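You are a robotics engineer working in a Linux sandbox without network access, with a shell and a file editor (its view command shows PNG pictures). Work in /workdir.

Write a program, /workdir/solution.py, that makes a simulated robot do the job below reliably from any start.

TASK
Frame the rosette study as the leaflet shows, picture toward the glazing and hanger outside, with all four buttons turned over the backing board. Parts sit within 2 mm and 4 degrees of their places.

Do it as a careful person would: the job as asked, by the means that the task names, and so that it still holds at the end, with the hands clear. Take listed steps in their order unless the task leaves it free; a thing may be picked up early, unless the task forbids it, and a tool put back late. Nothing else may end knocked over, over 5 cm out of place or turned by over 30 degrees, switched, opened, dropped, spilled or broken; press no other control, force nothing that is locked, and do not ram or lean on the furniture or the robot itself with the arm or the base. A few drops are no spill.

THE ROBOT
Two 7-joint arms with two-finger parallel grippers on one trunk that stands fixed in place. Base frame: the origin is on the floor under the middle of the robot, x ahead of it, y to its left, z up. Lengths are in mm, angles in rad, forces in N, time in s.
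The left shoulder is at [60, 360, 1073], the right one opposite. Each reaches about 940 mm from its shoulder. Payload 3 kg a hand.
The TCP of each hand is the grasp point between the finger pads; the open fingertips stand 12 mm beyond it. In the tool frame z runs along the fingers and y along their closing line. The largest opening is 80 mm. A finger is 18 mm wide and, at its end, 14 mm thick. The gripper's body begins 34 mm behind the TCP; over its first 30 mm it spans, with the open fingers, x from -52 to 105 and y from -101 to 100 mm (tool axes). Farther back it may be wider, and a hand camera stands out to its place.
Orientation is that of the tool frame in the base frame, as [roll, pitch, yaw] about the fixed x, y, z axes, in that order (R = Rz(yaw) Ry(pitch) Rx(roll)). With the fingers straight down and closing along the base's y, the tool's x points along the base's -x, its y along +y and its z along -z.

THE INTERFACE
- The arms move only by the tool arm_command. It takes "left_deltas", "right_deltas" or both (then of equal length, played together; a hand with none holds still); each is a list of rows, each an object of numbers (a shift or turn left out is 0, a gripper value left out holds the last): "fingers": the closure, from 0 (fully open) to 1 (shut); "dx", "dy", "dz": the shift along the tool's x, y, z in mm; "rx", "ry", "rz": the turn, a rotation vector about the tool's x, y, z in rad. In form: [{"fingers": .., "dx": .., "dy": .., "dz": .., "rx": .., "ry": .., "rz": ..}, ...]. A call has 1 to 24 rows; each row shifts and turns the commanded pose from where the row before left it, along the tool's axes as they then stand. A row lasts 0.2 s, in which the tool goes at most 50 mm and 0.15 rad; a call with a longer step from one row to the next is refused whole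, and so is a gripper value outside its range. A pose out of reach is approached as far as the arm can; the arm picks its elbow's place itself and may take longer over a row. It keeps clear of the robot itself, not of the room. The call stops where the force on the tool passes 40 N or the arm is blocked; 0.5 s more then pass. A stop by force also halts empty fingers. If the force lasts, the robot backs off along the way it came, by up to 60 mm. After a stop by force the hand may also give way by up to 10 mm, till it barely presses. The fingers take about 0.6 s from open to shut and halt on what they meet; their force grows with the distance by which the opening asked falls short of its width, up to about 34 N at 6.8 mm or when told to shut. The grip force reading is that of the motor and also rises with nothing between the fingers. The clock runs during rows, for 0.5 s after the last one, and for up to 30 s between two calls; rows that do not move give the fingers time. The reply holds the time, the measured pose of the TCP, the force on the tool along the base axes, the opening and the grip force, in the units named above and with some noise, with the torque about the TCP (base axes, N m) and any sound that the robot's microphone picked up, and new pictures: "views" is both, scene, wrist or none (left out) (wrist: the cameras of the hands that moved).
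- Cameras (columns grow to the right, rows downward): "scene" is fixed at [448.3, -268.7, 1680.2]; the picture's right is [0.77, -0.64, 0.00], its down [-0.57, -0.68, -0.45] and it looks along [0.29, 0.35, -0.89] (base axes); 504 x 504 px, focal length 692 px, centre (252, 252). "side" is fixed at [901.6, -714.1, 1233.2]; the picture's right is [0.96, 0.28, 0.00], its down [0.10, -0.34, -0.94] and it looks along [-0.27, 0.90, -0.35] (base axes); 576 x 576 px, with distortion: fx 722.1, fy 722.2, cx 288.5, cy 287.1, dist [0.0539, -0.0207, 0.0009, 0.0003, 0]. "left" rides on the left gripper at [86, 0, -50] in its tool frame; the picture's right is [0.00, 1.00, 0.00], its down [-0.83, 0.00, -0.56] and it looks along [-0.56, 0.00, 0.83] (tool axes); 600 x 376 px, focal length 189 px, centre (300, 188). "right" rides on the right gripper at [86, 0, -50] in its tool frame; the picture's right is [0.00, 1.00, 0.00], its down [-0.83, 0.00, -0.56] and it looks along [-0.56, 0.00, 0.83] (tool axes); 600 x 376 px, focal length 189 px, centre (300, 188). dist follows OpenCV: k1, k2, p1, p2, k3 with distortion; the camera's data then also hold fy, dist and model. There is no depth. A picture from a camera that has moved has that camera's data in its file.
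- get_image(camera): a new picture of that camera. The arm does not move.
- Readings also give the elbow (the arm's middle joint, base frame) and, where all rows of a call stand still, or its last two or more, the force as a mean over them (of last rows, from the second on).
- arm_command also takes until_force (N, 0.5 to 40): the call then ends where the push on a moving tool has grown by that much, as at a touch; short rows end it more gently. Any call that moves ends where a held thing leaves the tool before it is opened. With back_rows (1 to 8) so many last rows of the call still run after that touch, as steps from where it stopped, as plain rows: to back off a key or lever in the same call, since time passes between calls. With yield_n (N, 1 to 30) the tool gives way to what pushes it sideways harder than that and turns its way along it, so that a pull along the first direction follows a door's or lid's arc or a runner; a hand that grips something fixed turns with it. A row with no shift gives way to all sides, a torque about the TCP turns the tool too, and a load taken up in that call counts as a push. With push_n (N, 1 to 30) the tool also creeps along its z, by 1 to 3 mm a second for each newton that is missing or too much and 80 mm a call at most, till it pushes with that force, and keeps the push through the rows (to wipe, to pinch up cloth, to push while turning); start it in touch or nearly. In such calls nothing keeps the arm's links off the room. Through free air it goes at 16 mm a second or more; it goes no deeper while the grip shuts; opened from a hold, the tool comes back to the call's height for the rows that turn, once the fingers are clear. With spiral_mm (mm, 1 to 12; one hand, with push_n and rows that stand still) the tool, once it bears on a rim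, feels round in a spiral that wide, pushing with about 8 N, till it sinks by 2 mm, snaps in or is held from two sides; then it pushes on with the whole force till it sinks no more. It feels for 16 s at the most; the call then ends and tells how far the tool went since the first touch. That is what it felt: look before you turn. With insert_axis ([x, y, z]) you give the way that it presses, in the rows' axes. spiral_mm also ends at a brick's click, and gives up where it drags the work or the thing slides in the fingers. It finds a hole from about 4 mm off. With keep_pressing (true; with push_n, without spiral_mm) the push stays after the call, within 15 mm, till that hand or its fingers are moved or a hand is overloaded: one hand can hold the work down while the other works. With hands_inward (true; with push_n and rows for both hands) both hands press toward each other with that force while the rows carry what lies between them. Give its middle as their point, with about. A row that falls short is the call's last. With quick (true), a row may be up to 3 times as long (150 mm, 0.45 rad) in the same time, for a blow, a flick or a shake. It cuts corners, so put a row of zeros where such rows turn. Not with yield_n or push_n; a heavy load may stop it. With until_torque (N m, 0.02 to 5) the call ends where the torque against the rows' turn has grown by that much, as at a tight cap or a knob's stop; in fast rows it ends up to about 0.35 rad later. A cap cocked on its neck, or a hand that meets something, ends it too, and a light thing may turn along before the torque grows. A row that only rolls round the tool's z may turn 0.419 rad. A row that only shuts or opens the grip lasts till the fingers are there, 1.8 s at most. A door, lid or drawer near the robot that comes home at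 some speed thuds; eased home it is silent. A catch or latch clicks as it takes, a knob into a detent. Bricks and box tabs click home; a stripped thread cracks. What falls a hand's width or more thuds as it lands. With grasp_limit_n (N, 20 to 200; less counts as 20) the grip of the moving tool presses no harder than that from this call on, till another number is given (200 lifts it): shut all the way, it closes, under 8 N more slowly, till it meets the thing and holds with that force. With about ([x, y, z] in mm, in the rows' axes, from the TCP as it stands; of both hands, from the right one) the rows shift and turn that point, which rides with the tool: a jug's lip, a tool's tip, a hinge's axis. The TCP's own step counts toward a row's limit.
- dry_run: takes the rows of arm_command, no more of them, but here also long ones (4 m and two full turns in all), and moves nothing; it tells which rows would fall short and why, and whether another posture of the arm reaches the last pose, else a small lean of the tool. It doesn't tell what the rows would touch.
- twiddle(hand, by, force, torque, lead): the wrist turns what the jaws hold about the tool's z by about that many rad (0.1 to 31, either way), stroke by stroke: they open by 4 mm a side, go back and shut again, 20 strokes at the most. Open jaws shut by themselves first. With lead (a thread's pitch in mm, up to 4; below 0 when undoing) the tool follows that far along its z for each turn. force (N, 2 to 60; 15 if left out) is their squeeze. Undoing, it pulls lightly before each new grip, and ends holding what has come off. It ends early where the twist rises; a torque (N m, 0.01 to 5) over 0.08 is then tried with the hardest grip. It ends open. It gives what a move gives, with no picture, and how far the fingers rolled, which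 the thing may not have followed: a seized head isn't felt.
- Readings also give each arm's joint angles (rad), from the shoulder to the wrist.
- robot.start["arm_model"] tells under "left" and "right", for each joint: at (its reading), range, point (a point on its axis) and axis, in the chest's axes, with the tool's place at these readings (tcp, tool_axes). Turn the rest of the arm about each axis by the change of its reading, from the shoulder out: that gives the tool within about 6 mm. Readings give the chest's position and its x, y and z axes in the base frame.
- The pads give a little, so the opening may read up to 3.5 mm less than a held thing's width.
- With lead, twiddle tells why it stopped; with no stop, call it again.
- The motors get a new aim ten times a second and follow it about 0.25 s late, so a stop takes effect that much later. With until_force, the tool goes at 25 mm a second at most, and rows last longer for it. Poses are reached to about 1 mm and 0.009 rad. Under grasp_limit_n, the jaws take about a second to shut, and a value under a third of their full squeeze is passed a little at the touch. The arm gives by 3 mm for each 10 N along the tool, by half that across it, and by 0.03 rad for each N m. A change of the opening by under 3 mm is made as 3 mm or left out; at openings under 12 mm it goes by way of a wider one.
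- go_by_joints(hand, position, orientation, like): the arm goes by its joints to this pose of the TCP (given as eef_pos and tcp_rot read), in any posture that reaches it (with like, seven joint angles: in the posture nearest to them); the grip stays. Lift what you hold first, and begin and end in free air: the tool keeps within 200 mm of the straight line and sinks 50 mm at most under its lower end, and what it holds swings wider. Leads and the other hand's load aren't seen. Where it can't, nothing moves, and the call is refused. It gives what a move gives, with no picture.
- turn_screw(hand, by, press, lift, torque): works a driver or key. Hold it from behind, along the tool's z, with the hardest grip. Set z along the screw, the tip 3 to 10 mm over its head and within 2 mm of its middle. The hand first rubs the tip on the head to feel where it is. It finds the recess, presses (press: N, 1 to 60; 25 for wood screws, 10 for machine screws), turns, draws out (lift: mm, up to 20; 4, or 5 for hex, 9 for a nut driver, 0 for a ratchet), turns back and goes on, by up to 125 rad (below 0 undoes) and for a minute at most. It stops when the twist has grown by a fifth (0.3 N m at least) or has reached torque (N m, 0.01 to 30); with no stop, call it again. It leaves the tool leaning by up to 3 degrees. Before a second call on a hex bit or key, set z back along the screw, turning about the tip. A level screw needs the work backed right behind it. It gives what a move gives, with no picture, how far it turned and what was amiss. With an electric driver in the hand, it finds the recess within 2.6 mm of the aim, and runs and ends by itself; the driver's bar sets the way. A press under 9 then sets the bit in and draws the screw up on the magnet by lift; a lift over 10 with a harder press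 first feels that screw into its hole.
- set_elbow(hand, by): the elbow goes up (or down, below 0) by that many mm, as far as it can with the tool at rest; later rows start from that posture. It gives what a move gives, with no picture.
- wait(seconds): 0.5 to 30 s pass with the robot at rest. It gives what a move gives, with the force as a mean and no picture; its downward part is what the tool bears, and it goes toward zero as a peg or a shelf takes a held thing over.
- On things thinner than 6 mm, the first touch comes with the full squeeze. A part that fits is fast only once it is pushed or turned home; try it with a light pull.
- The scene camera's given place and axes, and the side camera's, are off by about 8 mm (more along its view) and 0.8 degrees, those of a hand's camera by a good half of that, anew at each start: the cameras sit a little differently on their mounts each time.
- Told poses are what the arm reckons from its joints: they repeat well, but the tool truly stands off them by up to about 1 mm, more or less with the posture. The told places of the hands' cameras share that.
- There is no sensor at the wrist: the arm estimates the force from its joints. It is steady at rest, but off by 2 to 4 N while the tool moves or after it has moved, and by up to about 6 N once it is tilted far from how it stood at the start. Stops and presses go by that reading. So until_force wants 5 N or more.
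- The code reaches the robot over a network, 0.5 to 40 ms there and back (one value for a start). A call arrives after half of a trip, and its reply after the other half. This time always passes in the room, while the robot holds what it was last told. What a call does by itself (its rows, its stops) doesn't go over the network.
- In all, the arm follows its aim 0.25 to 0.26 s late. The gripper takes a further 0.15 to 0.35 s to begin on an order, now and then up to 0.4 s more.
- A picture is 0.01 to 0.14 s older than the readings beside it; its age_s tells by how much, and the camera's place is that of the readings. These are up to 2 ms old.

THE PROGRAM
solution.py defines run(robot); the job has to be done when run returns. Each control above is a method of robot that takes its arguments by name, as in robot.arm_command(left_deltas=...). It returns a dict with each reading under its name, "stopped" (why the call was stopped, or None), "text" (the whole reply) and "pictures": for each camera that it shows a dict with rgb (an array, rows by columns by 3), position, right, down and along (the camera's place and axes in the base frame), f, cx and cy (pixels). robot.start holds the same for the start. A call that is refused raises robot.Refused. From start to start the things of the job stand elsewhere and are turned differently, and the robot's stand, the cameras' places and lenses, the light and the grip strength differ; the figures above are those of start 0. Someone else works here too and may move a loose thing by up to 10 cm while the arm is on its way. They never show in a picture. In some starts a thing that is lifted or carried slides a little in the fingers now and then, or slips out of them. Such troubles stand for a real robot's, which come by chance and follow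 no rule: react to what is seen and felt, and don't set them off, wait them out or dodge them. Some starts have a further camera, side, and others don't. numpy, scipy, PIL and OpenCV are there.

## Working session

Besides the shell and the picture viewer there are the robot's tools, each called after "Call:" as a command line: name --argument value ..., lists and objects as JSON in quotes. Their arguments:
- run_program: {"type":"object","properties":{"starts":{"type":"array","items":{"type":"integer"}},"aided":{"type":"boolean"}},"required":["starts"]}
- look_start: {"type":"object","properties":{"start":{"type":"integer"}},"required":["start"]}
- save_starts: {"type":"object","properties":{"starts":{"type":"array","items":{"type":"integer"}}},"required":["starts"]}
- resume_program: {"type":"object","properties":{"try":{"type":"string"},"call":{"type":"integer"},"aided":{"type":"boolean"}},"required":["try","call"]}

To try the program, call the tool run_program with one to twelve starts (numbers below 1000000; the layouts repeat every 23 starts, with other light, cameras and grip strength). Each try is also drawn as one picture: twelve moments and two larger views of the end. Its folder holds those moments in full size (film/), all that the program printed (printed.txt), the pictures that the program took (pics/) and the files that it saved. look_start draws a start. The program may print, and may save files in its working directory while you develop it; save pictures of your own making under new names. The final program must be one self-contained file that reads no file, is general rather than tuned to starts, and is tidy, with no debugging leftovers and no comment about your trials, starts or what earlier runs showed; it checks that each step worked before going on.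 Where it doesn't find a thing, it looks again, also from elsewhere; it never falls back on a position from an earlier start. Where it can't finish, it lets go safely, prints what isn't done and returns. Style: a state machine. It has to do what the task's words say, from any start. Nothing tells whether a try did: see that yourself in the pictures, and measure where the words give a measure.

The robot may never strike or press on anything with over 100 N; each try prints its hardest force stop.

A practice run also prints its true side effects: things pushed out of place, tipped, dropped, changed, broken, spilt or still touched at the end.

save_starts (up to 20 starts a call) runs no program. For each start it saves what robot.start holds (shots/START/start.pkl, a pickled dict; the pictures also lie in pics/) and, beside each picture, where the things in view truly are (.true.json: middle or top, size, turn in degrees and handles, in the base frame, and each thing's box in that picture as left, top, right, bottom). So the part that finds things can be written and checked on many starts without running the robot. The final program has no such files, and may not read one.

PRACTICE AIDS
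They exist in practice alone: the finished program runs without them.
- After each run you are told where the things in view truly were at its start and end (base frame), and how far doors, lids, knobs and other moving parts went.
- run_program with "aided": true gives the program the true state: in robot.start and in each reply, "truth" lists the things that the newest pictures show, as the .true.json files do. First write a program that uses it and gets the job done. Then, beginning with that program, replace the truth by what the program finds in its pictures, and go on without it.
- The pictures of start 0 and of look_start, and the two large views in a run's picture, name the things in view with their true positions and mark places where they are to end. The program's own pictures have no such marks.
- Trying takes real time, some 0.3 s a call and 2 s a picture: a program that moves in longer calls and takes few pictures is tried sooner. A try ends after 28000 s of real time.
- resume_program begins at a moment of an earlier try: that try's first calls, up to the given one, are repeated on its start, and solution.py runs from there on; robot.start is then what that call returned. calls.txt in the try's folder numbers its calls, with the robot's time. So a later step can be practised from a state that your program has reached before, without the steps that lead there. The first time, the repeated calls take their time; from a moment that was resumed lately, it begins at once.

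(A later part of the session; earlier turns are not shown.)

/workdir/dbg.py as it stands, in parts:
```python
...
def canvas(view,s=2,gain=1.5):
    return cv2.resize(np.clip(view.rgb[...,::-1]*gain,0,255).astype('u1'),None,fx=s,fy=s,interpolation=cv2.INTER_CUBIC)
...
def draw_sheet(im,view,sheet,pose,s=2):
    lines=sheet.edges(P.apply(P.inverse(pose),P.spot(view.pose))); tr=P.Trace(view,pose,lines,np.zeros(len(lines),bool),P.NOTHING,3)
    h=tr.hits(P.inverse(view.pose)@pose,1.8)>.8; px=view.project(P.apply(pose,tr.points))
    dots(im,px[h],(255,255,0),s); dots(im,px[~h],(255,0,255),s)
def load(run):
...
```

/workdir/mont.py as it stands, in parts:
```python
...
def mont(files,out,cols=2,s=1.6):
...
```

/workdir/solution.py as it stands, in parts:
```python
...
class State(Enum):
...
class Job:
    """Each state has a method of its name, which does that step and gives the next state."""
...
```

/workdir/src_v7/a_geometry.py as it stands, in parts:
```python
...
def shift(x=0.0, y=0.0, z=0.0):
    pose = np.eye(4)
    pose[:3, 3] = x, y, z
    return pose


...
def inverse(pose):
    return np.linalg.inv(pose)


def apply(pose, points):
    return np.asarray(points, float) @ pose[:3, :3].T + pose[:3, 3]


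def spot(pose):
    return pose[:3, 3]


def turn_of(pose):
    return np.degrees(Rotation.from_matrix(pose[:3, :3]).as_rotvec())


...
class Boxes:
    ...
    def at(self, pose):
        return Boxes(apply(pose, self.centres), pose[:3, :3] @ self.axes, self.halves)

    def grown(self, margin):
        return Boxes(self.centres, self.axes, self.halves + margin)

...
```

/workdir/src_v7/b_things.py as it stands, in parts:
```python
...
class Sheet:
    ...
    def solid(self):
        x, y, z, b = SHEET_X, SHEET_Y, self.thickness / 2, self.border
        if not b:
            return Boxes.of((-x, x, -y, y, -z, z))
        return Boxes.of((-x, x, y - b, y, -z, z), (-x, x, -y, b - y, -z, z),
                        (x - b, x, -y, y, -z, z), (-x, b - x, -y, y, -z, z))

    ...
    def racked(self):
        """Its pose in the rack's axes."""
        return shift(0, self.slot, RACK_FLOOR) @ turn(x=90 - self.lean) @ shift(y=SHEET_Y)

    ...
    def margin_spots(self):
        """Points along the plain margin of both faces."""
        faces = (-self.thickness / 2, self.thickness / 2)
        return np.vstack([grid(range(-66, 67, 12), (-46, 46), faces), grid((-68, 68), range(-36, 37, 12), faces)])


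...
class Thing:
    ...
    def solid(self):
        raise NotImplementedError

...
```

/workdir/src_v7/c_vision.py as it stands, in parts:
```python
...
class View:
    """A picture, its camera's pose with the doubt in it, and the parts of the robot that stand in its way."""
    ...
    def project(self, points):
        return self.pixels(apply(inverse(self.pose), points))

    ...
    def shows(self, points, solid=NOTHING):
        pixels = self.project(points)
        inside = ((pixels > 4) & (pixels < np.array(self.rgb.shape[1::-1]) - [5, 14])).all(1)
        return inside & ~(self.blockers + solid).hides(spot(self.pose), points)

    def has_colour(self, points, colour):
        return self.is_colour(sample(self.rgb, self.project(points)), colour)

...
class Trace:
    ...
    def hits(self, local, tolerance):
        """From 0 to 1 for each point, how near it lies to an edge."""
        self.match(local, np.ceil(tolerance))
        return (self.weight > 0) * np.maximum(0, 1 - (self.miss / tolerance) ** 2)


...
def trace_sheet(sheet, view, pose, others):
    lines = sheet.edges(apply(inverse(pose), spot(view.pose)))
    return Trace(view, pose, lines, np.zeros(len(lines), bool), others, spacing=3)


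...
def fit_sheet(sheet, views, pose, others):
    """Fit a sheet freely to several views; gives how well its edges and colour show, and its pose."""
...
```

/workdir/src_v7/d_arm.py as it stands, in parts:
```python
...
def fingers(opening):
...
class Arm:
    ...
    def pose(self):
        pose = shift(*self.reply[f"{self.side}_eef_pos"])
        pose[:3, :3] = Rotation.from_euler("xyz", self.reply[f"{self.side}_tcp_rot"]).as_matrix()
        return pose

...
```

```bash
cd /workdir && cat dev.py; cat sm.py; cat ed.py
```

```text
"""Development wrapper: runs prog.py and logs what it does (and the truth, when aided) to out.txt, log.pkl, d*.jpg."""
import sys,pickle,time,traceback,os
import numpy as np, cv2
import prog as P, dbg
np.set_printoptions(precision=1,suppress=True,linewidth=190)
Q=[]; T={}; FRESH=set(); LOG=[]; S=dict(n=0,t=0,job=None)
def out(*a): print(f"[{S['n']:3} {S['t']:5.0f}]",*a,file=S['f'])
class Spy:
    def __init__(s,r): s._r=r; s.start=r.start; s.Refused=r.Refused; s.note(r.start)
    def note(s,r):
        if r.get('pictures'):
            FRESH.clear()
            for t in r.get('truth',[]): T[t['name']]=t; FRESH.add(t['name'])
        S['t']=r.get('time',S['t'])
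        if 'left_joint angles' in r: Q.append((S['n'],r['right_joint angles'],r['left_joint angles'],r['right_eef_pos'],r['left_eef_pos'],r['right_tcp_rot'],r['left_tcp_rot']))
    def __getattr__(s,name):
        def call(**k):
            r=getattr(s._r,name)(**k); S['n']+=1; s.note(r)
            ex=[l for l in r['text'].split('\n') if not l.startswith(('time','left_','right_','chest','left j','right j','every row','stops so far')) and 'as much as was asked' not in l and l.strip()]
            if ex and name!='get_image': out('  !',name,' | '.join(ex)[:300])
            return r
        return call
def tr(name):
    t=T.get(name); return '' if name not in FRESH else f"true {t['centre']} yaw {t['yaw']} tilt {t['tilt']} z {t['foot_top_z']}"
def wrapm(cls,name,after=None,before=None):
    f=getattr(cls,name)
    def g(*a,**k):
        if before: before(*a,**k)
        r=f(*a,**k)
        if after: after(r,*a,**k)
        return r
    setattr(cls,name,g)
def desc(p):
    if isinstance(p,P.SheetPlan): return f"{p.sheet.name} {p.arm.side} u{p.hold()[0,3]:.0f} g{np.degrees(np.arcsin(p.grip[1,0])):.0f} h{p.hinge}"
    if isinstance(p,P.RaisePlan): return f"{desc(p.then)} up{p.then.upturned} bite{p.bite} {p.lean}"
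    if isinstance(p,P.SlidePlan): return f'{p.arm.side} yaw{p.yaw} by {six(P.inverse(p.start)@p.goal)}'
    if isinstance(p,P.ButtonPlan): return f"{p.arm.side} B{p.index}"
    if isinstance(p,P.DragPlan): return f"{p.thing.name} {p.arm.side} by {(P.spot(p.goal)-P.spot(p.thing.pose))[:2]} h{P.spot(p.handle)[:2]}"
    return str(type(p).__name__)
def six(p): return np.r_[P.spot(p),P.turn_of(p)]
def pic(v):
    if not hasattr(v,'im'): v.im=dbg.canvas(v,2,1.4)
    return v.im
def save(v): cv2.imwrite(f'd{v.no:03}.jpg',v.im)
def install():
    for st in P.State:
        n=st.name.lower()
        if n!='choose': wrapm(P.Job,n,before=lambda j,n=n: out(n.upper(),desc(j.plan) if n in('pick','button','drag','tip_up','slide') else ''))
    def view(v,j,cam):
        v.no=S['n']; LOG.append(pickle.dumps(dict(no=v.no,cam=cam,rgb=v.raw,told=v.told,pose=v.pose,focal=v.focal,centre=v.centre,blockers=vars(v.blockers),truth={k:T[k] for k in FRESH},things=[t.pose for t in j.scene.things],framed=len(j.frame.sheets),racked=len(j.rack.sheets),turned=list(j.frame.turned))))
    wrapm(P.View,'__init__',after=lambda r,v,c,p,*a: setattr(v,'raw',p['rgb']))
    wrapm(P.Job,'view',view)
    def sight(r,sc,th,v,hb=P.NOTHING):
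        if S.get('watch') and r[0]<.7: return
        tp=dbg.true_poses({k:T[k] for k in FRESH}).get(th.name)
        out(f'  see {th.name[-5:]} {r[0]:.2f} moved {P.apart(r[1],th.pose):.1f}', 'err %s'%dbg.err(r[1],tp,th.symmetry) if tp is not None else P.spot(r[1]))
        dbg.draw_thing(pic(v),v,th,r[1],2,sc.solid(th)+hb); save(v)
    wrapm(P.Scene,'sighting',sight)
    wrapm(P.Scene,'is_gone',lambda r,s,t,v: r and out('NOTE gone',t.name))
    wrapm(P.Frame,'read_buttons',lambda r,f,v: r and out('NOTE buttons read',np.array(f.turned)))
    def surv(r,sc,th,*a):
        tp=dbg.true_poses(T).get(th.name)
        if not r or tp is None or P.length(dbg.err(th.pose,tp,th.symmetry))>8: out('  survey',th.name,r,'' if not r else ('err',dbg.err(th.pose,tp,th.symmetry)) if tp is not None else P.spot(th.pose))
    wrapm(P.Scene,'survey',surv)
    SC=[]
    wrapm(P,'fit_standing',lambda r,*a: SC.append(r[0]))
    def fs(r,sheet,v,*a):
        out(f'  sheet {r[0]:.2f} at',P.spot(r[1]),tr(sheet.name),f'margin {SC[-1]-SC[-2]:.2f}')
        dbg.draw_sheet(pic(v),v,sheet,r[1]); save(v)
    wrapm(P,'find_sheet',fs)
    FS={}
    def fit_s(r,sheet,vs,*a):
        if r[0]>FS.get('r',[-1])[0] or FS['vs'][-1] is not vs[-1]: flush(vs); FS.update(r=r,sheet=sheet,vs=list(vs),t=tr(sheet.name))
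    def flush(vs=None):
        if FS and (vs is None or FS['vs'][-1] is not vs[-1]):
            (sc,p),sh=FS['r'],FS['sheet']; out(f'NOTE fallen {sc:.2f}',P.spot(p),f'yaw {P.heading(p[:,0]):.0f} tilt {np.degrees(np.arccos(abs(p[2,2]))):.0f}',FS['t'])
            for v in FS['vs']: v.im=dbg.canvas(v,2,1.4); dbg.draw_sheet(v.im,v,sh,p); save(v)
            FS.clear()
    wrapm(P,'fit_sheet',fit_s); wrapm(P,'best_of',lambda r,*a: flush())
    wrapm(P.Arm,'unwind',before=lambda a: out('NOTE unwind',a.side,a.reply[a.side+'_joint angles']))
    wrapm(P,'camera_mounting',lambda r,f,vs,ps,o: out('  mounting',six(r[0]),[round(P.agreement(f,v,r[1],o),2).item() for v in vs],P.spot(r[1]),tr(f.name)))
    wrapm(P.Job,'stray_foot',lambda r,j,m: out('  leaning','[ok]' if r is None else np.r_[r[:,0].mean(),r[:,1],r[:,2].mean()]))
    wrapm(P.Arm,'touch',lambda r,a,g,**k: out(f'  touch short {r:.1f}',a.reply['stopped'] is not None,a.reply[a.side+'_contact_force']))
    wrapm(P.Arm,'trim',lambda r,a: P.apart(a.aim,a.pose)>1.2 and out('  trim left',six(P.inverse(a.aim)@a.pose)))
    wrapm(P.Job,'let_go',lambda r,j,a,t: out('  turned',np.array(j.frame.turned),[T.get(n+' turn button',{}).get('now') for n in('right','back','left','front')]))
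    P.print=lambda *a: (out('PRINT',*a),print(*a))
def run(robot,hook=None):
    S['f']=open('out.txt','w',buffering=1); install(); t0=time.time()
    if hook: hook(P,sys.modules[__name__])
    try: P.run(Spy(robot))
    except Exception: out(traceback.format_exc()); print('CRASH')
    out(f'real {time.time()-t0:.0f}s cpu {time.process_time():.0f}s')
    pickle.dump(LOG,open('log.pkl','wb')); pickle.dump(Q,open('joints.pkl','wb'))
"""compact summary of dev runs: python3 sm.py 012"""
import sys,glob,re
for d in sorted(glob.glob(f'/workdir/runs/{sys.argv[1]}*')):
    o=d.split('/')[-1]+':'; see={}; st=''
    for l in open(d+'/out.txt'):
        t=l[12:].strip(); n=l[1:4].strip()
        if 'dry_run' in t: see.setdefault('dry',[]).append(0); continue
        if m:=re.match(r'see +(\w+) (\S+) moved (\S+)',t):
            see.setdefault(m[1],[]).append(float(m[2]))
            if float(m[3])>25 and st!='CALIBRATE': o+=f' <{m[1]} moved {m[3]} #{n}>'
        elif t.startswith('sheet'): see.setdefault('sheet',[]).append(float(t.split()[1]))
        elif m:=re.match(r'PICK \w+ (\w+) (\w)\w+ (.*)',t): o+=f'\n  #{n} {m[1]} {m[2]} {m[3]}'
        elif t.startswith('leaning'): o+=' L'+','.join(t[8:].strip('[]').split())
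        elif t.startswith('touch'): o+=(' T' if st=='STAND' else ' P')+t.split()[2]
        elif t.startswith('mounting'): o+=' '+re.sub(r' +',' ',t[9:].split(']')[0])+']'
        elif t.startswith('BUTTON'): o+=' '+t[7]+t[-2:]
        elif t.startswith(('DRAG','PRINT','!','NOTE','TIP_UP','SLIDE')): o+=f'\n  #{n} '+t[:130]
        elif t.startswith('real'): o+=f'\n  {l[:11]} {t}'
        elif not l.startswith('[') : o+='\n'+l.rstrip()[:150]
        if t[:4].isupper() and t[:4] not in('PRIN','NOTE'): st=t.split()[0]
    print(o,{k:(min(v) if k!='dry' else len(v)) for k,v in see.items()})
def sub(path,old,new,count=1):
    path='/workdir/src/'+next(f for f in __import__('os').listdir('/workdir/src') if f.startswith(path)) if len(path)==1 else path
    s=open(path).read()
    assert s.count(old)>=1,('missing',path,old[:60])
    assert count!=1 or s.count(old)==1,('many',path,old[:60])
    open(path,'w').write(s.replace(old,new))
def between(path,start,end,new):
    """replace from start (inclusive) up to end (exclusive)"""
    path='/workdir/src/'+next(f for f in __import__('os').listdir('/workdir/src') if f.startswith(path)) if len(path)==1 else path
    s=open(path).read(); assert s.count(start)==1,(s.count(start),start)
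    i=s.index(start); j=s.index(end,i+1) if end else len(s)
    open(path,'w').write(s[:i]+new+s[j:])
```

View /workdir/runs/039_start2034/film.png

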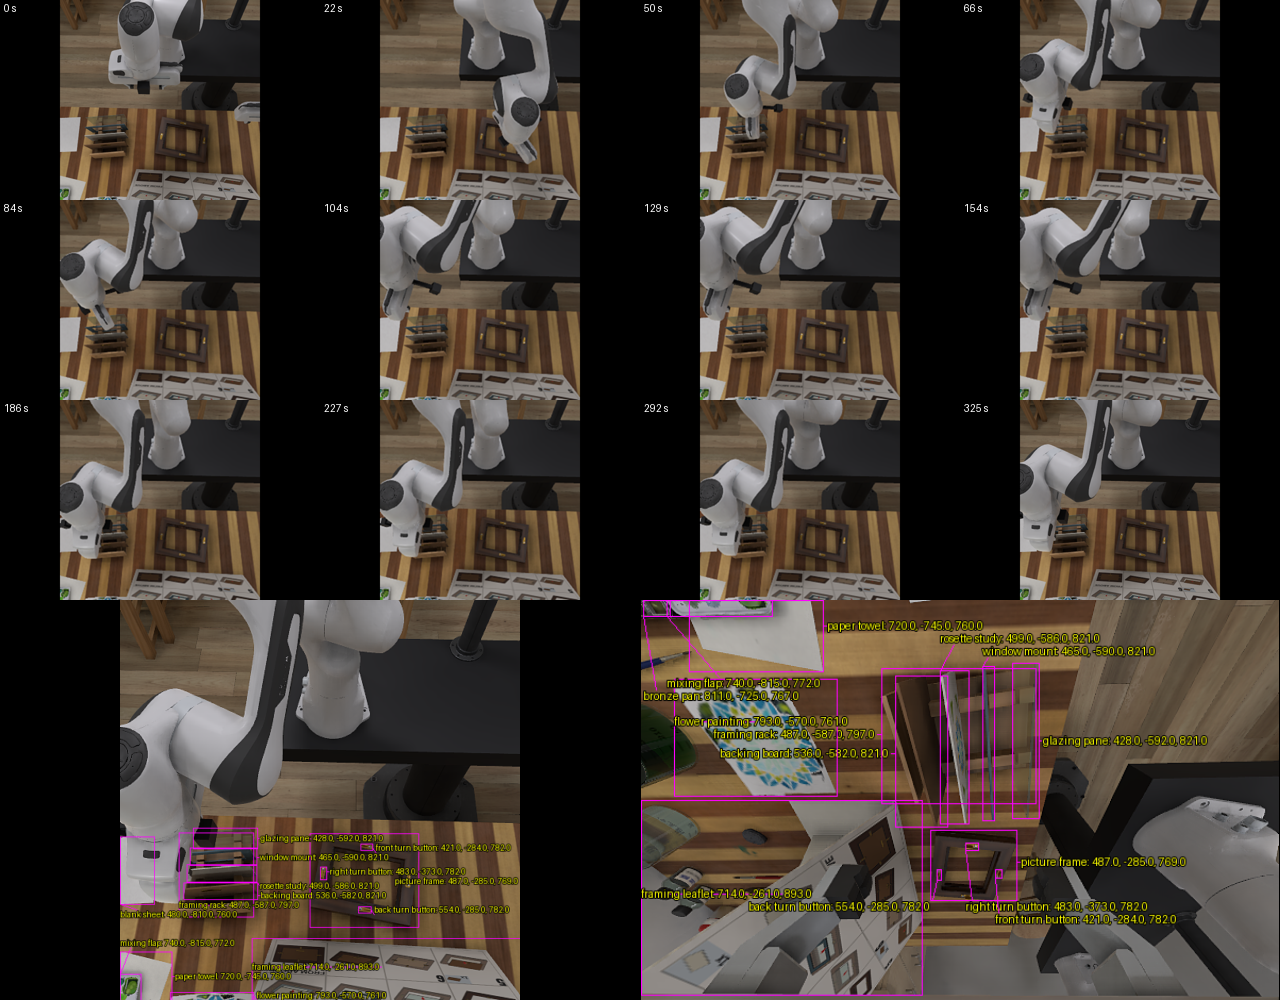

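```bash
cd /workdir && cat first.py && cat dbg.py && cat drop.py | head -60 && ls runs | tail -3
```

```text
"""practice hook: only the first sheet"""
import dev
def hook(P,D):
    choose=P.Job.choose
    P.Job.choose=lambda j: P.State.FINISH if j.frame.sheets else choose(j)
def run(robot): dev.run(robot,hook)
import numpy as np, cv2
import prog as P
def canvas(view,s=2,gain=1.5):
    return cv2.resize(np.clip(view.rgb[...,::-1]*gain,0,255).astype('u1'),None,fx=s,fy=s,interpolation=cv2.INTER_CUBIC)
def dots(im,px,col,s,r=1):
    for u in (px+.5)*s-.5:
        if abs(u).max()<1e4: cv2.circle(im,tuple(np.round(u*16).astype(int)),int(r*16),col,-1,cv2.LINE_AA,4)
def draw_thing(im,view,thing,pose,s=2,others=P.NOTHING):
    tr=P.trace_thing(thing,view,pose,others); h=tr.hits(P.inverse(view.pose)@pose,1.8)>.7; px=view.project(P.apply(pose,tr.points))
    dots(im,px[h],(0,255,0),s); dots(im,px[~h],(0,0,255),s)
def true_poses(T):
    o={}
    t=T.get('picture frame')
    if t: o['picture frame']=P.shift(*t['centre'][:2],778)@P.turn(z=t['yaw'])
    t=T.get('framing rack')
    if t: o['framing rack']=P.shift(*t['centre'][:2],760)@P.turn(z=t['yaw'])
    else:
        t=T.get('backing board')
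        if t: o['framing rack']=P.shift(*t['centre'][:2],760)@P.turn(z=t['yaw'])@P.shift(y=-49.4)
    t=T.get('framing leaflet')
    if t: o['leaflet']=P.shift(*t['centre'][:2],760)@P.turn(z=t['yaw'])@P.shift(y=-96.5)
    return o
def err(pose,true,sym=360):
    d=P.inverse(true)@pose; return np.r_[P.spot(d),(P.heading(d[:,0])+sym/2)%sym-sym/2]
def draw_sheet(im,view,sheet,pose,s=2):
    lines=sheet.edges(P.apply(P.inverse(pose),P.spot(view.pose))); tr=P.Trace(view,pose,lines,np.zeros(len(lines),bool),P.NOTHING,3)
    h=tr.hits(P.inverse(view.pose)@pose,1.8)>.8; px=view.project(P.apply(pose,tr.points))
    dots(im,px[h],(255,255,0),s); dots(im,px[~h],(255,0,255),s)
def load(run):
    import pickle,glob
    o={}
    for b in pickle.load(open(glob.glob(f'/workdir/runs/{run}*/log.pkl')[0],'rb')):
        d=pickle.loads(b); t=d['told']
        v=P.View(d['cam'],dict(rgb=d['rgb'],position=t[:3,3],right=t[:3,0],down=t[:3,1],along=t[:3,2],f=d['focal'],cx=d['centre'][0]+.5,cy=d['centre'][1]+.5),None if np.allclose(t,d['pose']) else P.inverse(t)@d['pose'],P.Boxes(**d['blockers']))
        v.d=d; v.no=d['no']; sc=v.scene=P.Scene()
        for th,p in zip(sc.things,d['things']): th.pose=p
        sc.frame.sheets=list(P.SHEETS[:d['framed']]); sc.rack.sheets={q:q.racked() for q in P.SHEETS[4-d['racked']:]}; sc.frame.turned=d['turned']
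        o[d['no']]=v
    return o
"""practice only: lets a sheet go at a random moment of the carry, takes views, saves the job's state for resume."""
import sys,pickle,zlib,glob
import numpy as np
import dev as D, prog as P
def state(j,start):
    h=j.planner.held; p=h or j.plan
    return dict(start={k:v for k,v in start.items() if k!='pictures'},poses=[t.pose for t in j.scene.things],nf=len(j.frame.sheets),nr=len(j.rack.sheets),turned=j.frame.turned,ev=j.scene.table.evidence,
      mount=[a.mounting for a in j.arms],aim=[a.aim for a in j.arms],hinge=j.frame.way_round,plan=(j.arms.index(p.arm),P.SHEETS.index(p.sheet),p.grip,p.hinge),homes={j.scene.things.index(t):q for t,q in j.homes.items()},n=D.S['n'],eef=[a.pose for a in j.arms])
def restore(j,s):
    for t,p in zip(j.scene.things,s['poses']): t.pose=p
    j.frame.sheets=list(P.SHEETS[:s['nf']]); j.rack.sheets={q:q.racked() for q in P.SHEETS[4-s['nr']:]}; j.frame.turned=s['turned']; j.scene.table.evidence=s['ev']
    for a,m,aim in zip(j.arms,s['mount'],s['aim']): a.mounting=m; a.aim=a.pose
    a,k,g,h=s['plan']; j.plan=j.planner.held=P.SheetPlan(j.arms[a],P.SHEETS[k],g,h); j.frame.way_round=s['hinge']; j.planner.working=j.arms[a]
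    j.homes={j.scene.things[i]:q for i,q in s['homes'].items()}
def find(robot):
    for f in glob.glob('/workdir/runs/*/state.pkl'):
        s=pickle.load(open(f,'rb'))
        if all(P.length(P.spot(e)-robot.start[h+'_eef_pos'])<2 for e,h in zip(s['eef'],('right','left'))): return s
def dropper(robot,stop=True,ks=(0,0,1,1,2,3),span=(0,1.15)):
    rng=np.random.default_rng(zlib.crc32(robot.start['pictures']['scene']['rgb'].tobytes()))
    k=rng.choice(ks); share=rng.uniform(*span); done=[]
    def hook(P,D):
        carry=P.Job.carry
        def c(j):
            if j.plan.sheet is not P.SHEETS[k] or done: return carry(j)
            arm=j.plan.arm; play=arm.play; done.append(1)
            def p(rows,**o):
                del arm.play
                i=min(int(share*len(rows)),len(rows)-1); rows=[dict(r) for r in (rows+[{},{}])[:i+3]]; rows[i]['fingers']=.85
                D.out('NOTE drop',k,'row',i,round(share,2)); play(rows); arm.set_opening(0); arm.aim=arm.pose
                pickle.dump(state(j,robot.start),open('state.pkl','wb'))
                raise P.Trouble('the held thing left the tool')
            arm.play=p
            if not stop: return carry(j)
            try: carry(j)
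            except P.Trouble: pass
            place=P.spot(arm.pose@P.inverse(j.plan.grip))*[1,1,0]+[0,0,800]; arm.load=P.NOTHING; j.planner.held=None
            arm.set_opening(80)
            for tw,aside in((70,40),(-70,-40)): j.overlook(arm,place,tw*arm.outward,aside)
            t=D.T[j.plan.sheet.name]; D.out('NOTE lies',t,'rack',P.apply(P.inverse(j.rack.pose),t['centre']),'frame',P.apply(P.inverse(j.frame.pose),t['centre']))
            return P.State.FINISH
        P.Job.carry=c
        if stop: P.Job.finish=lambda j: None
    return hook
def resume(robot,until='press',troubles=4,trace=True):
    s=find(robot)
    for k,v in s['start'].items(): robot.start.setdefault(k,v)
    def hook(P,D):
        survey=P.Job.survey; first=[1]; P.MOST_TROUBLES=troubles
        def sv(j):
            if not first: return survey(j)
            first.pop(); restore(j,s); return P.State.RECOVER
        P.Job.survey=sv
        if trace: tracer(P,D)
        if until:
            f=getattr(P.Job,until); setattr(P.Job,until,lambda j:(f(j),P.State.FINISH)[1]); P.Job.finish=lambda j: None
    D.run(robot,hook)
def tracer(P,D):
    tip=P.Job.tip_up
    def t(j):
039_start2033
039_start2034
039_start2035
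```

```bash
cd /workdir && cat > short.py <<'E'
"""practice hook: only the first sheet, few troubles"""
import dev
def hook(P,D):
    choose=P.Job.choose; P.MOST_TROUBLES=3
    P.Job.choose=lambda j: P.State.FINISH if j.frame.sheets else choose(j)
def run(robot): dev.run(robot,hook)
E
printf "import sys; sys.path.insert(0,'/workdir')\nfrom short import run\n" > solution.py
```

```text
(no output)
```

Call:
run_program --starts '[2032,2034]' --aided true

```text
start 2032: the program ran to its end; ended at 121 s after 65 calls; force stops 0; side effects: none; picture: runs/040_start2032/film.png
truly, at the start (base frame, mm): picture frame middle [586.0, 79.0, 769.0], turned 34.0 degrees; glazing pane middle [713.0, -113.0, 821.0], turned -26.0 degrees; window mount middle [729.0, -79.0, 821.0], turned -26.0 degrees; rosette study middle [744.0, -48.0, 821.0], turned -26.0 degrees; backing board middle [760.0, -15.0, 821.0], turned -26.0 degrees; back turn button middle [541.0, 129.0, 782.0], turned to 0.0 degrees (shut 0.0, open 90.0); left turn button middle [518.0, 22.0, 782.0], turned to 0.0 degrees (shut 0.0, open 90.0); right turn button middle [653.0, 136.0, 782.0], turned to 0.0 degrees (shut 0.0, open 90.0); framing leaflet middle [724.0, 287.0, 893.0], turned -44.0 degrees; front turn button middle [630.0, 30.0, 782.0], turned to 0.0 degrees (shut 0.0, open 90.0); framing rack middle [738.0, -60.0, 797.0], turned -26.0 degrees; brush drawer middle [570.0, 202.0, 648.0], slid to 0.0 (shut 0.0, open 300.0)
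truly, at the end (base frame, mm): picture frame middle [583.0, 100.0, 769.0], turned 33.0 degrees; glazing pane middle [584.0, 101.0, 768.0], turned 33.0 degrees; window mount middle [729.0, -80.0, 821.0], turned -26.0 degrees; rosette study middle [742.0, -52.0, 821.0], turned -26.0 degrees; backing board middle [758.0, -19.0, 821.0], turned -26.0 degrees; right turn button middle [651.0, 157.0, 782.0], turned to -0.0 degrees (shut 0.0, open 90.0); front turn button middle [628.0, 51.0, 782.0], turned to 0.0 degrees (shut 0.0, open 90.0); back turn button middle [539.0, 150.0, 782.0], turned to 0.2 degrees (shut 0.0, open 90.0); left turn button middle [515.0, 44.0, 782.0], turned to 0.0 degrees (shut 0.0, open 90.0); framing leaflet middle [724.0, 287.0, 893.0], turned -44.0 degrees; framing rack middle [738.0, -60.0, 797.0], turned -26.0 degrees; brush drawer middle [570.0, 202.0, 648.0], slid to 0.0 (shut 0.0, open 300.0); flower painting middle [999.0, 123.0, 761.0], its own corners [[885.0, 125.0, 762.0], [1012.0, 13.0, 763.0], [1110.0, 120.0, 762.0], [989.0, 233.0, 762.0]], 100% lying open; kneaded eraser middle [958.0, 334.0, 766.0]
truly, parts that move: back turn button turns from 0 (shut) to 90 (open) degrees: 0 at the start, 0 to 0.2 on the way, 0.2 at the end; left turn button turns from 0 (shut) to 90 (open) degrees: 0 at the start, 0 to 0 on the way, 0 at the end; right turn button turns from 0 (shut) to 90 (open) degrees: 0 at the start, 0 to 0 on the way, -0 at the end; front turn button turns from 0 (shut) to 90 (open) degrees: 0 at the start, 0 to 0 on the way, 0 at the end; brush drawer slides from 0 (shut) to 300 (open) mm: 0 at the start, 0 to 0 on the way, 0 at the end
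Not done: the window mount isn't in the frame.
Not done: the rosette study isn't in the frame.
Not done: the backing board isn't in the frame.
Not done: 4 of the buttons aren't turned.

start 2034: the program ran to its end; ended at 125 s after 77 calls; force stops 0; side effects: none; picture: runs/040_start2034/film.png
truly, at the start (base frame, mm): picture frame middle [487.0, -285.0, 769.0], turned -99.0 degrees; glazing pane middle [428.0, -594.0, 821.0], turned -84.0 degrees; window mount middle [465.0, -590.0, 821.0], turned -84.0 degrees; rosette study middle [499.0, -586.0, 821.0], turned -84.0 degrees; backing board middle [536.0, -582.0, 821.0], turned -84.0 degrees; left turn button middle [491.0, -196.0, 782.0], turned to 0.0 degrees (shut 0.0, open 90.0); right turn button middle [483.0, -373.0, 782.0], turned to 0.0 degrees (shut 0.0, open 90.0); front turn button middle [421.0, -284.0, 782.0], turned to 0.0 degrees (shut 0.0, open 90.0); back turn button middle [554.0, -285.0, 782.0], turned to 0.0 degrees (shut 0.0, open 90.0); framing leaflet middle [714.0, -261.0, 893.0], turned -91.0 degrees; framing rack middle [487.0, -587.0, 797.0], turned -84.0 degrees; brush drawer middle [546.0, -210.0, 648.0], slid to 0.0 (shut 0.0, open 300.0)
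truly, at the end (base frame, mm): picture frame middle [483.0, -288.0, 769.0], turned -100.0 degrees; glazing pane middle [483.0, -288.0, 768.0], turned 80.0 degrees; window mount middle [465.0, -590.0, 821.0], turned -83.0 degrees; rosette study middle [499.0, -586.0, 821.0], turned -83.0 degrees; backing board middle [536.0, -582.0, 821.0], turned -83.0 degrees; left turn button middle [488.0, -199.0, 782.0], turned to 0.0 degrees (shut 0.0, open 90.0); back turn button middle [550.0, -289.0, 782.0], turned to 0.0 degrees (shut 0.0, open 90.0); front turn button middle [416.0, -286.0, 782.0], turned to 0.0 degrees (shut 0.0, open 90.0); right turn button middle [478.0, -376.0, 782.0], turned to 0.0 degrees (shut 0.0, open 90.0); framing leaflet middle [714.0, -261.0, 893.0], turned -91.0 degrees; brush drawer middle [546.0, -210.0, 648.0], slid to 0.0 (shut 0.0, open 300.0); framing rack middle [487.0, -587.0, 797.0], turned -83.0 degrees
truly, parts that move: left turn button turns from 0 (shut) to 90 (open) degrees: 0 at the start, 0 to 0 on the way, 0 at the end; right turn button turns from 0 (shut) to 90 (open) degrees: 0 at the start, 0 to 0 on the way, 0 at the end; front turn button turns from 0 (shut) to 90 (open) degrees: 0 at the start, 0 to 0 on the way, 0 at the end; back turn button turns from 0 (shut) to 90 (open) degrees: 0 at the start, 0 to 0 on the way, 0 at the end; brush drawer slides from 0 (shut) to 300 (open) mm: 0 at the start, 0 to 0 on the way, 0 at the end; mixing flap turns from 0 (shut) to 180 (open) degrees: 180 at the start, 180 to 180 on the way, 180 at the end
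Not done: the window mount isn't in the frame.
Not done: the rosette study isn't in the frame.
Not done: the backing board isn't in the frame.
Not done: 4 of the buttons aren't turned.
```

```bash
cd /workdir && cp prog.py solution.py; for d in runs/040*; do echo $d; cut -c1-230 $d/out.txt | head -60; done
```

```text
runs/040_start2032
[  0     0] SURVEY 
[  3     0]   survey framing rack True ('err', array([ 13.4, -10.6,   0. ,   0.1]))
[  3     0]   survey leaflet True ('err', array([14.6, -5.6,  0. , -0.4]))
[  3     0] CALIBRATE 
[  9    22]   see frame 0.90 moved 7.6 err [ 2.2  1.4 -3.1 -0. ]
[ 12    26]   see frame 0.94 moved 5.4 err [-1.2  3.6 -2.5 -0.3]
[ 15    28]   see frame 0.84 moved 5.7 err [-4.4  1.1 -3.3 -0.3]
[ 18    32]   see frame 0.92 moved 5.6 err [-2.3 -2.7 -2.5 -0.1]
[ 18    32]   mounting [-1.8 -0.1 -2.8 -0.3 -0.4 -0.1] [0.9, 0.93, 0.83, 0.92] [585.1  78.7 778. ] true [586.0, 79.0, 769.0] yaw 34.0 tilt 0 z [760.0, 778.0]
[ 18    32]   survey leaflet True ('err', array([11.6,  8.2,  0. ,  0.3]))
[ 18    32] DRAG picture frame right by [ 0. 20.] h[-13.  66.]
[ 22    57]   see frame 0.87 moved 0.8 err [-0.7  0.2  0.   0. ]
[ 25    62]   trim left [ 0.4 -1.   0.1 -0.2 -0.1 -0.3]
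[ 30    68]   see frame 0.88 moved 1.6 err [-1.3 -0.3 -0.  -0. ]
[ 30    68]   turned [ 0.  -0.1  0.   0. ] [0.0, 0.2, 0.0, 0.0]
[ 30    68] PICK glazing pane right u-42 g-15 h0
[ 34    72]   see  rack 0.81 moved 1.0 err [-0.1 -0.2 -0.   0.2]
[ 34    72]   sheet 0.81 at [ 712.3 -113.9  820.9] true [713.0, -113.0, 821.0] yaw -26.0 tilt 93 z [768.0, 874.0] margin 0.00
[ 39    80] CARRY 
[ 42    85]   see frame 0.86 moved 0.9 err [-1.  -0.1  0.  -0.4]
[ 42    85] STAND 
[ 45    89]   trim left [ 0.3 -0.5  0.2  0.3 -0.2  0.2]
[ 46    92]   touch short 1.0 False [0.4, 0.1, 0.5]
[ 50    96]   see frame 0.89 moved 0.8 err [-1.4 -0.  -0.  -0.2]
[ 50    96]   sheet 0.80 at [574.6 112.8 807.1] true [575.0, 113.0, 807.0] yaw 34.0 tilt 48 z [767.0, 847.0] margin -0.19
[ 50    96]   leaning [ok]
[ 50    96] LOWER 
[ 53   104] PRESS 
[ 57   107]   see frame 0.87 moved 3.2 err [0.  0.1 0.1 0.2]
[ 59   111]   touch short 3.5 True [-0.7, 0.4, -0.8]
[ 62   117]   touch short 3.3 True [-0.5, 1.8, 0.3]
[ 64   120] FINISH 
[ 65   121] PRINT Not done: the window mount isn't in the frame.
[ 65   121] PRINT Not done: the rosette study isn't in the frame.
[ 65   121] PRINT Not done: the backing board isn't in the frame.
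[ 65   121] PRINT Not done: 4 of the buttons aren't turned.
[ 65   121] real 209s cpu 40s
runs/040_start2034
[  0     0] SURVEY 
[  3     0]   survey leaflet True ('err', array([-23.3,   3.5,   0. ,  -0.5]))
[  3     0] CALIBRATE 
[  9    24]   see frame 0.89 moved 5.9 err [-1.4 -4.   1.1 -0.6]
[ 12    27]   see frame 0.94 moved 5.5 err [ 1.5 -0.1  1.7 -0.8]
[ 15    30]   see frame 0.92 moved 4.6 err [-0.   3.5  1.8 -0.7]
[ 18    33]   see frame 0.88 moved 6.0 err [-5.2  2.   1.5 -0.5]
[ 18    33]   mounting [ 2.6  0.9  2.5  0.   0.3 -0.5] [0.88, 0.93, 0.91, 0.87] [ 487.4 -282.9  778. ] true [487.0, -285.0, 769.0] yaw -99.0 tilt 0 z [760.0, 778.0]
[ 18    33]   survey framing rack False 
[ 18    33]   survey leaflet True ('err', array([-10.3,   0.5,   0. ,  -0.5]))
[ 18    33] PICK glazing pane right u-42 g0 h0
[ 23    47]   see  rack 0.81 moved 6.4 err [-1.3  0.4 -0.   0.5]
[ 23    47]   sheet 0.85 at [ 428.1 -592.4  820.9] true [428.0, -594.0, 821.0] yaw -84.0 tilt 93 z [768.0, 874.0] margin -0.00
[ 26    54] CARRY 
[ 30    62]   see frame 0.87 moved 0.4 err [-2.2  0.3  0.  -0. ]
[ 30    62] STAND 
[ 33    66]   trim left [-0.1  1.  -0.1 -0.1 -0.3 -0.1]
[ 34    69]   touch short 9.4 True [-0.3, -0.7, -2.5]
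[ 38    73]   see frame 0.89 moved 0.4 err [-2.2 -0.   0.  -0. ]
[ 38    73]   sheet 0.76 at [ 472.5 -278.3  812.7] true [472.0, -281.0, 813.0] yaw 79.0 tilt 48 z [767.0, 859.0] margin 0.28
[ 38    73]   leaning [ 5.9 -2.  -5.7  5.6]
[ 46    82]   touch short 0.5 False [0.5, 0.3, -0.3]
[ 50    86]   see frame 0.88 moved 3.4 err [-2.   0.3  0.  -0.4]
[ 50    86]   sheet 0.85 at [ 473.6 -284.3  809. ] true [473.0, -286.0, 809.0] yaw 77.0 tilt 51 z [767.0, 851.0] margin -0.25
[ 50    86]   leaning [  0.9  -4.4 -13.9   0.2]
[ 58    96]   touch short 1.1 False [1.7, 0.3, 1.4]
[ 62    99]   see frame 0.88 moved 1.6 err [-1.9 -0.   0.  -0.1]
[ 62    99]   sheet 0.86 at [ 467.8 -284.   807.9] true [468.0, -286.0, 808.0] yaw 81.0 tilt 49 z [767.0, 848.0] margin -0.17
[ 62    99]   leaning [ok]
[ 62    99] LOWER 
[ 65   108] PRESS 
[ 69   110]   see frame 0.86 moved 3.3 err [-2.  -0.4  0.   0.4]
[ 71   115]   touch short 2.9 True [0.0, -2.1, -0.4]
[ 74   120]   touch short 2.9 True [0.0, -1.2, 0.3]
[ 76   123] FINISH 
[ 77   125] PRINT Not done: the window mount isn't in the frame.
[ 77   125] PRINT Not done: the rosette study isn't in the frame.
[ 77   125] PRINT Not done: the backing board isn't in the frame.
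[ 77   125] PRINT Not done: 4 of the buttons aren't turned.
[ 77   125] real 228s cpu 27s
```

```bash
cd /workdir && cat runs/039_start2034/pics/0{4,5}*_right.json | head -30; ls runs/039_start2034/pics/*.png | xargs -n1 basename | tr '\n' ' '; echo; ls runs/039_start2032/pics/*.png | xargs -n1 basename | tr '\n' ' '; cat mont.py; for f in f1 f2 f3 l6; do echo "## $f"; head -c 1200 $f.py; done
```

```text
{"position": [383.6, -518.7, 996.5], "right": [0.8395, 0.5434, 0.0037], "down": [0.4476, -0.6953, 0.5624], "along": [0.3082, -0.4704, -0.8269], "f": 189.1, "cx": 300.0, "cy": 188.0, "age_s": 0.034}{"position": [383.6, -518.7, 996.5], "right": [0.8397, 0.5431, 0.0036], "down": [0.4473, -0.6952, 0.5627], "along": [0.3081, -0.4709, -0.8266], "f": 189.1, "cx": 300.0, "cy": 188.0, "age_s": 0.02}{"position": [420.1, -676.8, 996.8], "right": [-0.9923, 0.1237, 0.0035], "down": [0.1042, 0.8195, 0.5635], "along": [0.0669, 0.5595, -0.8261], "f": 189.1, "cx": 300.0, "cy": 188.0, "age_s": 0.033}{"position": [420.0, -676.8, 996.8], "right": [-0.9921, 0.1252, 0.0033], "down": [0.1053, 0.8194, 0.5635], "along": [0.0678, 0.5594, -0.8261], "f": 189.1, "cx": 300.0, "cy": 188.0, "age_s": 0.022}{"position": [346.6, -610.6, 1056.4], "right": [-0.2245, 0.9744, 0.0003], "down": [0.8058, 0.1854, 0.5624], "along": [0.548, 0.1265, -0.8269], "f": 189.1, "cx": 300.0, "cy": 188.0, "age_s": 0.014}{"position": [346.2, -610.5, 1056.5], "right": [-0.225, 0.9743, 0.0003], "down": [0.8059, 0.1858, 0.5622], "along": [0.5477, 0.1267, -0.827], "f": 189.1, "cx": 300.0, "cy": 188.0, "age_s": 0.036}{"position": [440.8, -505.8, 1115.6], "right": [0.9924, -0.1228, 0.0017], "down": [-0.1023, -0.819, 0.5646], "along": [-0.068, -0.5605, -0.8253], "f": 189.1, "cx": 300.0, "cy": 188.0, "age_s": 0.031}000_left.png 000_right.png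 000_scene.png 000_side.png 001_scene.png 002_left.png 003_right.png 011_right.png 014_right.png 018_right.png 021_right.png 028_right.png 040_right.png 043_right.png 047_right.png 049_right.png 053_right.png 055_right.png 059_right.png 061_right.png 065_right.png 067_right.png 071_right.png 073_right.png 077_right.png 079_right.png 083_right.png 085_right.png 089_right.png 091_right.png 095_right.png 097_right.png 100_right.png 103_right.png 106_right.png 109_right.png 112_right.png 115_right.png 118_right.png 120_right.png 124_right.png 126_right.png 130_right.png 132_right.png 135_right.png 137_right.png 141_right.png 143_right.png 148_right.png 150_right.png 154_right.png 156_right.png 161_right.png 163_right.png 166_right.png 168_right.png 173_right.png 175_right.png 178_right.png 181_right.png 186_right.png 188_right.png 191_right.png 193_right.png 198_right.png 200_right.png 203_right.png 205_right.png 212_right.png 214_right.png 218_right.png 220_right.png 223_right.png 225_right.png 228_right.png 230_right.png 234_right.png 236_right.png 239_right.png 241_right.png 
000_left.png 000_right.png 000_scene.png 000_side.png 001_scene.png 002_left.png 003_right.png 011_right.png 014_right.png 018_right.png 021_right.png 027_right.png 037_right.png 041_right.png 053_right.png 055_right.png 059_right.png 062_right.png 065_right.png 068_right.png 072_right.png 074_right.png 078_right.png 080_right.png 084_right.png 086_right.png 089_right.png 091_right.png 095_right.png 098_right.png 101_right.png 103_right.png 107_right.png 109_right.png 113_right.png 115_right.png 118_right.png 121_right.png 124_right.png 126_right.png 130_right.png 132_right.png 135_right.png 137_right.png 141_right.png 143_right.png 147_right.png 149_right.png 152_right.png 154_right.png 158_right.png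 160_right.png 163_right.png 165_right.png 169_right.png 171_right.png 174_right.png 176_right.png 180_right.png 182_right.png 185_right.png 187_right.png 191_right.png 193_right.png 196_right.png 198_right.png 201_right.png 203_right.png 207_right.png 209_right.png 212_right.png 214_right.png 218_right.png 220_right.png 223_right.png 225_right.png 228_right.png 230_right.png 234_right.png 236_right.png 239_right.png 241_right.png 244_right.png 246_right.png 250_right.png 252_right.png 255_right.png 257_right.png 261_right.png 263_right.png 266_right.png 268_right.png 271_right.png 273_right.png 277_right.png 279_right.png 282_right.png 284_right.png 287_right.png 289_right.png 293_right.png 295_right.png 298_right.png 300_right.png 303_right.png 305_right.png 308_right.png 310_right.png 314_right.png 316_right.png import sys, cv2, numpy as np
def mont(files,out,cols=2,s=1.6):
    ims=[]
    for f in files:
        im=cv2.imread(f) if isinstance(f,str) else f
        im=cv2.resize(im,None,fx=s,fy=s,interpolation=cv2.INTER_CUBIC)
        if isinstance(f,str): cv2.putText(im,f.split('/')[-1],(5,20),0,0.6,(0,255,255),2)
        ims.append(im)
    H=max(i.shape[0] for i in ims); W=max(i.shape[1] for i in ims)
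    ims=[cv2.copyMakeBorder(i,0,H-i.shape[0],0,W-i.shape[1],0) for i in ims]
    while len(ims)%cols: ims.append(np.zeros_like(ims[0]))
    cv2.imwrite(out,np.vstack([np.hstack(ims[i:i+cols]) for i in range(0,len(ims),cols)]))
if __name__=='__main__':
    mont(sys.argv[4:],sys.argv[1],int(sys.argv[2]),float(sys.argv[3]))
## f1
"""offline fallen-sheet search: f1.py run[:view,view] ..."""
import sys,time,pickle,dbg,mont,numpy as np,prog as P
np.set_printoptions(precision=1,suppress=True)
ims=[]
for a in sys.argv[1:]:
    run,*ns=a.split(':'); V=dbg.load(run); ns=list(map(int,ns[0].split(','))) if ns else sorted(V)[-2:]; vs=[V[n] for n in ns]
    s=pickle.load(open(f'runs/{run}/state.pkl','rb')); ai,k,g,h=s['plan']; sh=P.SHEETS[k]; last=s['eef'][ai]@P.inverse(g); sc=vs[0].scene; sc.rack.sheets=list(P.SHEETS[k+1:])
    t0=time.time(); ps=P.fallen_poses(sh,vs,last); t1=time.time(); R=sorted((P.fit_sheet(sh,vs,p,sc.solid().grown(-1)) for p in ps),key=lambda r:-r[0]); sco,p=R[0]
    t=vs[-1].d['truth'].get(sh.name) or vs[0].d['truth'][sh.name]; z=sh.solid().at(p).corners()[:,2]
    good=[P.length(P.spot(q)-t['centre'])<4 for _,q in R]
    print(run,sh.name,f'{sco:.2f}',P.spot(p)-t['centre'],f"yaw {P.wrap(P.heading(p[:,0])-t['yaw'],180):.1f} tilt {np.degrees(np.arccos(abs(p[2,2]))):.1f} {t['tilt']}",np.array([z.min(),z.max()])-t['foot_top_z'],'good',sum(good),'best wrong %.2f'%max([r[0] for r,g in zip(R,good) if not g],default=0),f'{t1-t0:.1f}s {time.time()-t1:.1f}s')
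    for v in vs: im=dbg.canvas(v,1,1.3); dbg## f2
"""offline raise planning on the drop runs"""
import sys,time,pickle,types,dbg,dev,drop,numpy as np,prog as P
for run in sys.argv[1:]:
    V=dbg.load(run); vs=[V[n] for n in sorted(V)[-2:]]; s=pickle.load(open(f'runs/{run}/state.pkl','rb'))
    j=P.Job(types.SimpleNamespace(start=s['start'])); drop.restore(j,s); sh=j.plan.sheet; last=s['eef'][s['plan'][0]]@P.inverse(j.plan.grip); j.planner.held=None
    _,p=P.fit_sheet(sh,vs,P.fallen_poses(sh,vs,last)[0],j.scene.solid().grown(-1)); j.fallen.sheet=sh; j.fallen.pose=p=sh.oriented(vs[0],p,last)
    t0=time.time(); pl=j.planner.raise_plan()
    print(run,s['n'],'front z %.2f'%p[2,2],pl and (dev.desc(pl),round(j.planner.cost(pl),2).item(),round(P.lean_of(pl.lid(p)))),f'{time.time()-t0:.1f}s')
## f3
"""offline: why is there no raise plan"""
import pickle,sys,types,glob,re,collections,itertools
from dbg import *
import drop,dev
np.set_printoptions(precision=0,suppress=True,linewidth=170)
def load(run):
    s=pickle.load(open(f'runs/{run}/state.pkl','rb')); j=P.Job(types.SimpleNamespace(start=s['start'])); drop.restore(j,s); p=j.plan
    j.planner.held=None; j.fallen.sheet=p.sheet; last=j.fallen.levelled(s['eef'][j.arms.index(p.arm)]@P.inverse(p.grip)); vs=[]
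    for b in pickle.load(open(f'runs/{run}/log.pkl','rb')):
        d=pickle.loads(b)
        if d['no']>s['n'] and d['cam']==p.arm.side:
            t=d['told']; v=P.View(d['cam'],dict(rgb=d['rgb'],position=t[:3,3],right=t[:3,0],down=t[:3,1],along=t[:3,2],f=d['focal'],cx=d['centre'][0]+.5,cy=d['centre'][1]+.5),p.arm.mounting,P.Boxes(**d['blockers'])); v.truth=d['truth']
            if vs and P.apart(vs[-1].pose,v.pose)<10: vs[-1]=v
            else: vs.append(v)
    return j,vs,last
if __name__=='__main__':
  for run in sys.argv[1:]:
    j,vs,last=load(run); sc=j.scene; sh=j.fallen.sheet
    try: pose=np.load(f'drops/{run}.npy')
    except OSError:
        pose=P.best_of(P.fit_sheet(sh,vs[:2],q,sc.solid().grown(-1)) for q ## l6
from l4 import *
def one(i):
    if S[i][1]['framed']: return None
    r=prep(i)
    if not r: return None
    v,sc,plan,tr=r; f=sc.frame
    s,p,rides=P.find_sheet(plan.sheet,v,*plan.leanings(f),f.placed().grown(-1),.05)
    c=P.apply(P.inverse(plan.wall(f))@p,P.grid((-75,75),[-53],[1]))
    L=[l for l in open(f'runs/{S[i][0]}/out.txt') if l[0]=='[' and int(l[1:4])>S[i][1]['no']]
    mv=next((l.split('moved')[1].split()[0] for l in L if 'see frame' in l),''); t=next((l.split('short')[1].split()[0] for l in L if 'touch short' in l),'')
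    return c[:,1].min(),f"{S[i][0]} T{touch(i)} y {c[:,1]} rides {rides} then moved {mv} P{t}"
if __name__=='__main__':
    R=sorted(r for r in Pool(2).map(one,range(len(S))) if r)
    for r in R[:16]: print(r[1])
    print([r[1].split('moved')[1].split()[0] for r in R[16:]])
```

```bash
cd /workdir && cat > h1.py <<'E'
import json,glob,cv2,numpy as np,prog as P,dbg,mont,sys
from PIL import Image
np.set_printoptions(precision=2,suppress=True,linewidth=190)
CASES={'2032':dict(first=53,rack=(738,-60,-25),pane=(698,-112)),'2034':dict(first=40,rack=(487,-587,-83),pane=(428,-592))}
def case(s):
    c=CASES[s]; V=dbg.load('040_start'+s); ref=[v for v in V.values() if v.doubt<1][0]; m=P.inverse(ref.told)@ref.pose
    nxt=[v for v in V.values() if v.doubt<1 and v.d['racked']==3][0]
    sc=nxt.scene; vs=[]
    for f in sorted(glob.glob(f'runs/039_start{s}/pics/*_right.png')):
        if int(f.split('/')[-1][:3])<c['first']: continue
        j=json.load(open(f[:-3]+'json')); j['rgb']=np.array(Image.open(f).convert('RGB'))
        v=P.View('right',j,m,P.NOTHING)
        cam=np.eye(4); cam[:3,:3]=np.array([[0,1,0],[-.8269,0,-.5624],[-.5624,0,.8269]]).T; cam[:3,3]=86,0,-50
        v.blockers=(P.fingers(80).grown(1.5)+P.PALM).at(v.told@P.inverse(cam)); v.f=f; vs.append(v)
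    return sc,vs[1::2],c
if __name__=='__main__':
  ims=[]
  for s in CASES:
    sc,vs,c=case(s); vs=vs[:4]; sh=P.PANE; others=sc.solid().grown(-1)
    loc=P.apply(P.inverse(sc.rack.pose),[*c['pane'],821]); true=sc.rack.pose@P.shift(x=loc[0])@sh.racked(); print(s,loc)
    for n in (2,3,4):
      for name,g in (('racked',sc.rack.pose@sh.racked()),('true',true)):
        sco,p=P.fit_sheet(sh,vs[:n],g,others); sp=P.apply(p,sh.margin_spots())
        print(n,name,round(sco,2),P.spot(P.inverse(true)@p),P.turn_of(P.inverse(true)@p),'edges',np.array([P.trace_sheet(sh,v,p,others).hits(P.inverse(v.pose)@p,1.8).mean() for v in vs[:n]]),'col',np.array([v.has_colour(sp[v.shows(sp,others)],'clear').mean() for v in vs[:n]]))
    for v in vs:
        im=dbg.canvas(v,2,1.5); u=v.project(P.spot(true)[None])[0].astype(int)*2; dbg.draw_sheet(im,v,sh,p) if len(sys.argv)>1 else 0
        im=cv2.copyMakeBorder(im,200,200,200,200,0); ims.append(im[u[1]+20:u[1]+380,u[0]+20:u[0]+380])
  mont.mont(ims,'m.png',4,1)
E
python3 h1.py
```

```text
2032 [-13.32 -64.04  61.  ]
2 racked 0.11 [11.3   4.91  1.47] [-0.34  1.14 -3.27] edges [0.44 0.5 ] col [0.04 0.03]
2 true 0.12 [-1.82  4.25  1.14] [-0.7   0.34  1.74] edges [0.55 0.49] col [0.03 0.05]
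3 racked 0.09 [11.56  3.69  0.85] [-0.81  0.85 -0.  ] edges [0.43 0.46 0.38] col [0.03 0.03 0.08]
3 true 0.13 [-2.17  4.06  1.16] [-0.74  0.26  2.25] edges [0.54 0.49 0.43] col [0.03 0.05 0.17]
4 racked 0.09 [12.34 -1.03 -0.6 ] [-1.41 -0.13  2.32] edges [0.42 0.42 0.33 0.46] col [0.07 0.03 0.1  0.  ]
4 true 0.11 [-1.86  2.08  0.56] [-0.92  0.37  1.52] edges [0.55 0.48 0.39 0.44] col [0.03 0.04 0.15 0.  ]
2034 [ -0.48 -59.56  61.  ]
2 racked 0.35 [-1.57  0.62  0.12] [-0.45  0.18 -0.28] edges [0.94 0.92] col [0.29 0.13]
2 true 0.35 [-1.57  0.62  0.11] [-0.45  0.18 -0.28] edges [0.94 0.92] col [0.29 0.13]
3 racked 0.47 [-1.55  0.57  0.02] [-0.46  0.15 -0.22] edges [0.93 0.92 0.96] col [0.29 0.13 0.58]
3 true 0.47 [-1.55  0.57  0.02] [-0.46  0.15 -0.22] edges [0.93 0.92 0.96] col [0.29 0.13 0.58]
4 racked 0.52 [-1.51 -0.12 -0.24] [-0.46  0.21 -0.26] edges [0.92 0.91 0.96 0.89] col [0.3  0.13 0.57 0.54]
4 true 0.52 [-1.52 -0.12 -0.24] [-0.46  0.21 -0.24] edges [0.92 0.91 0.96 0.89] col [0.3  0.13 0.57 0.54]
```

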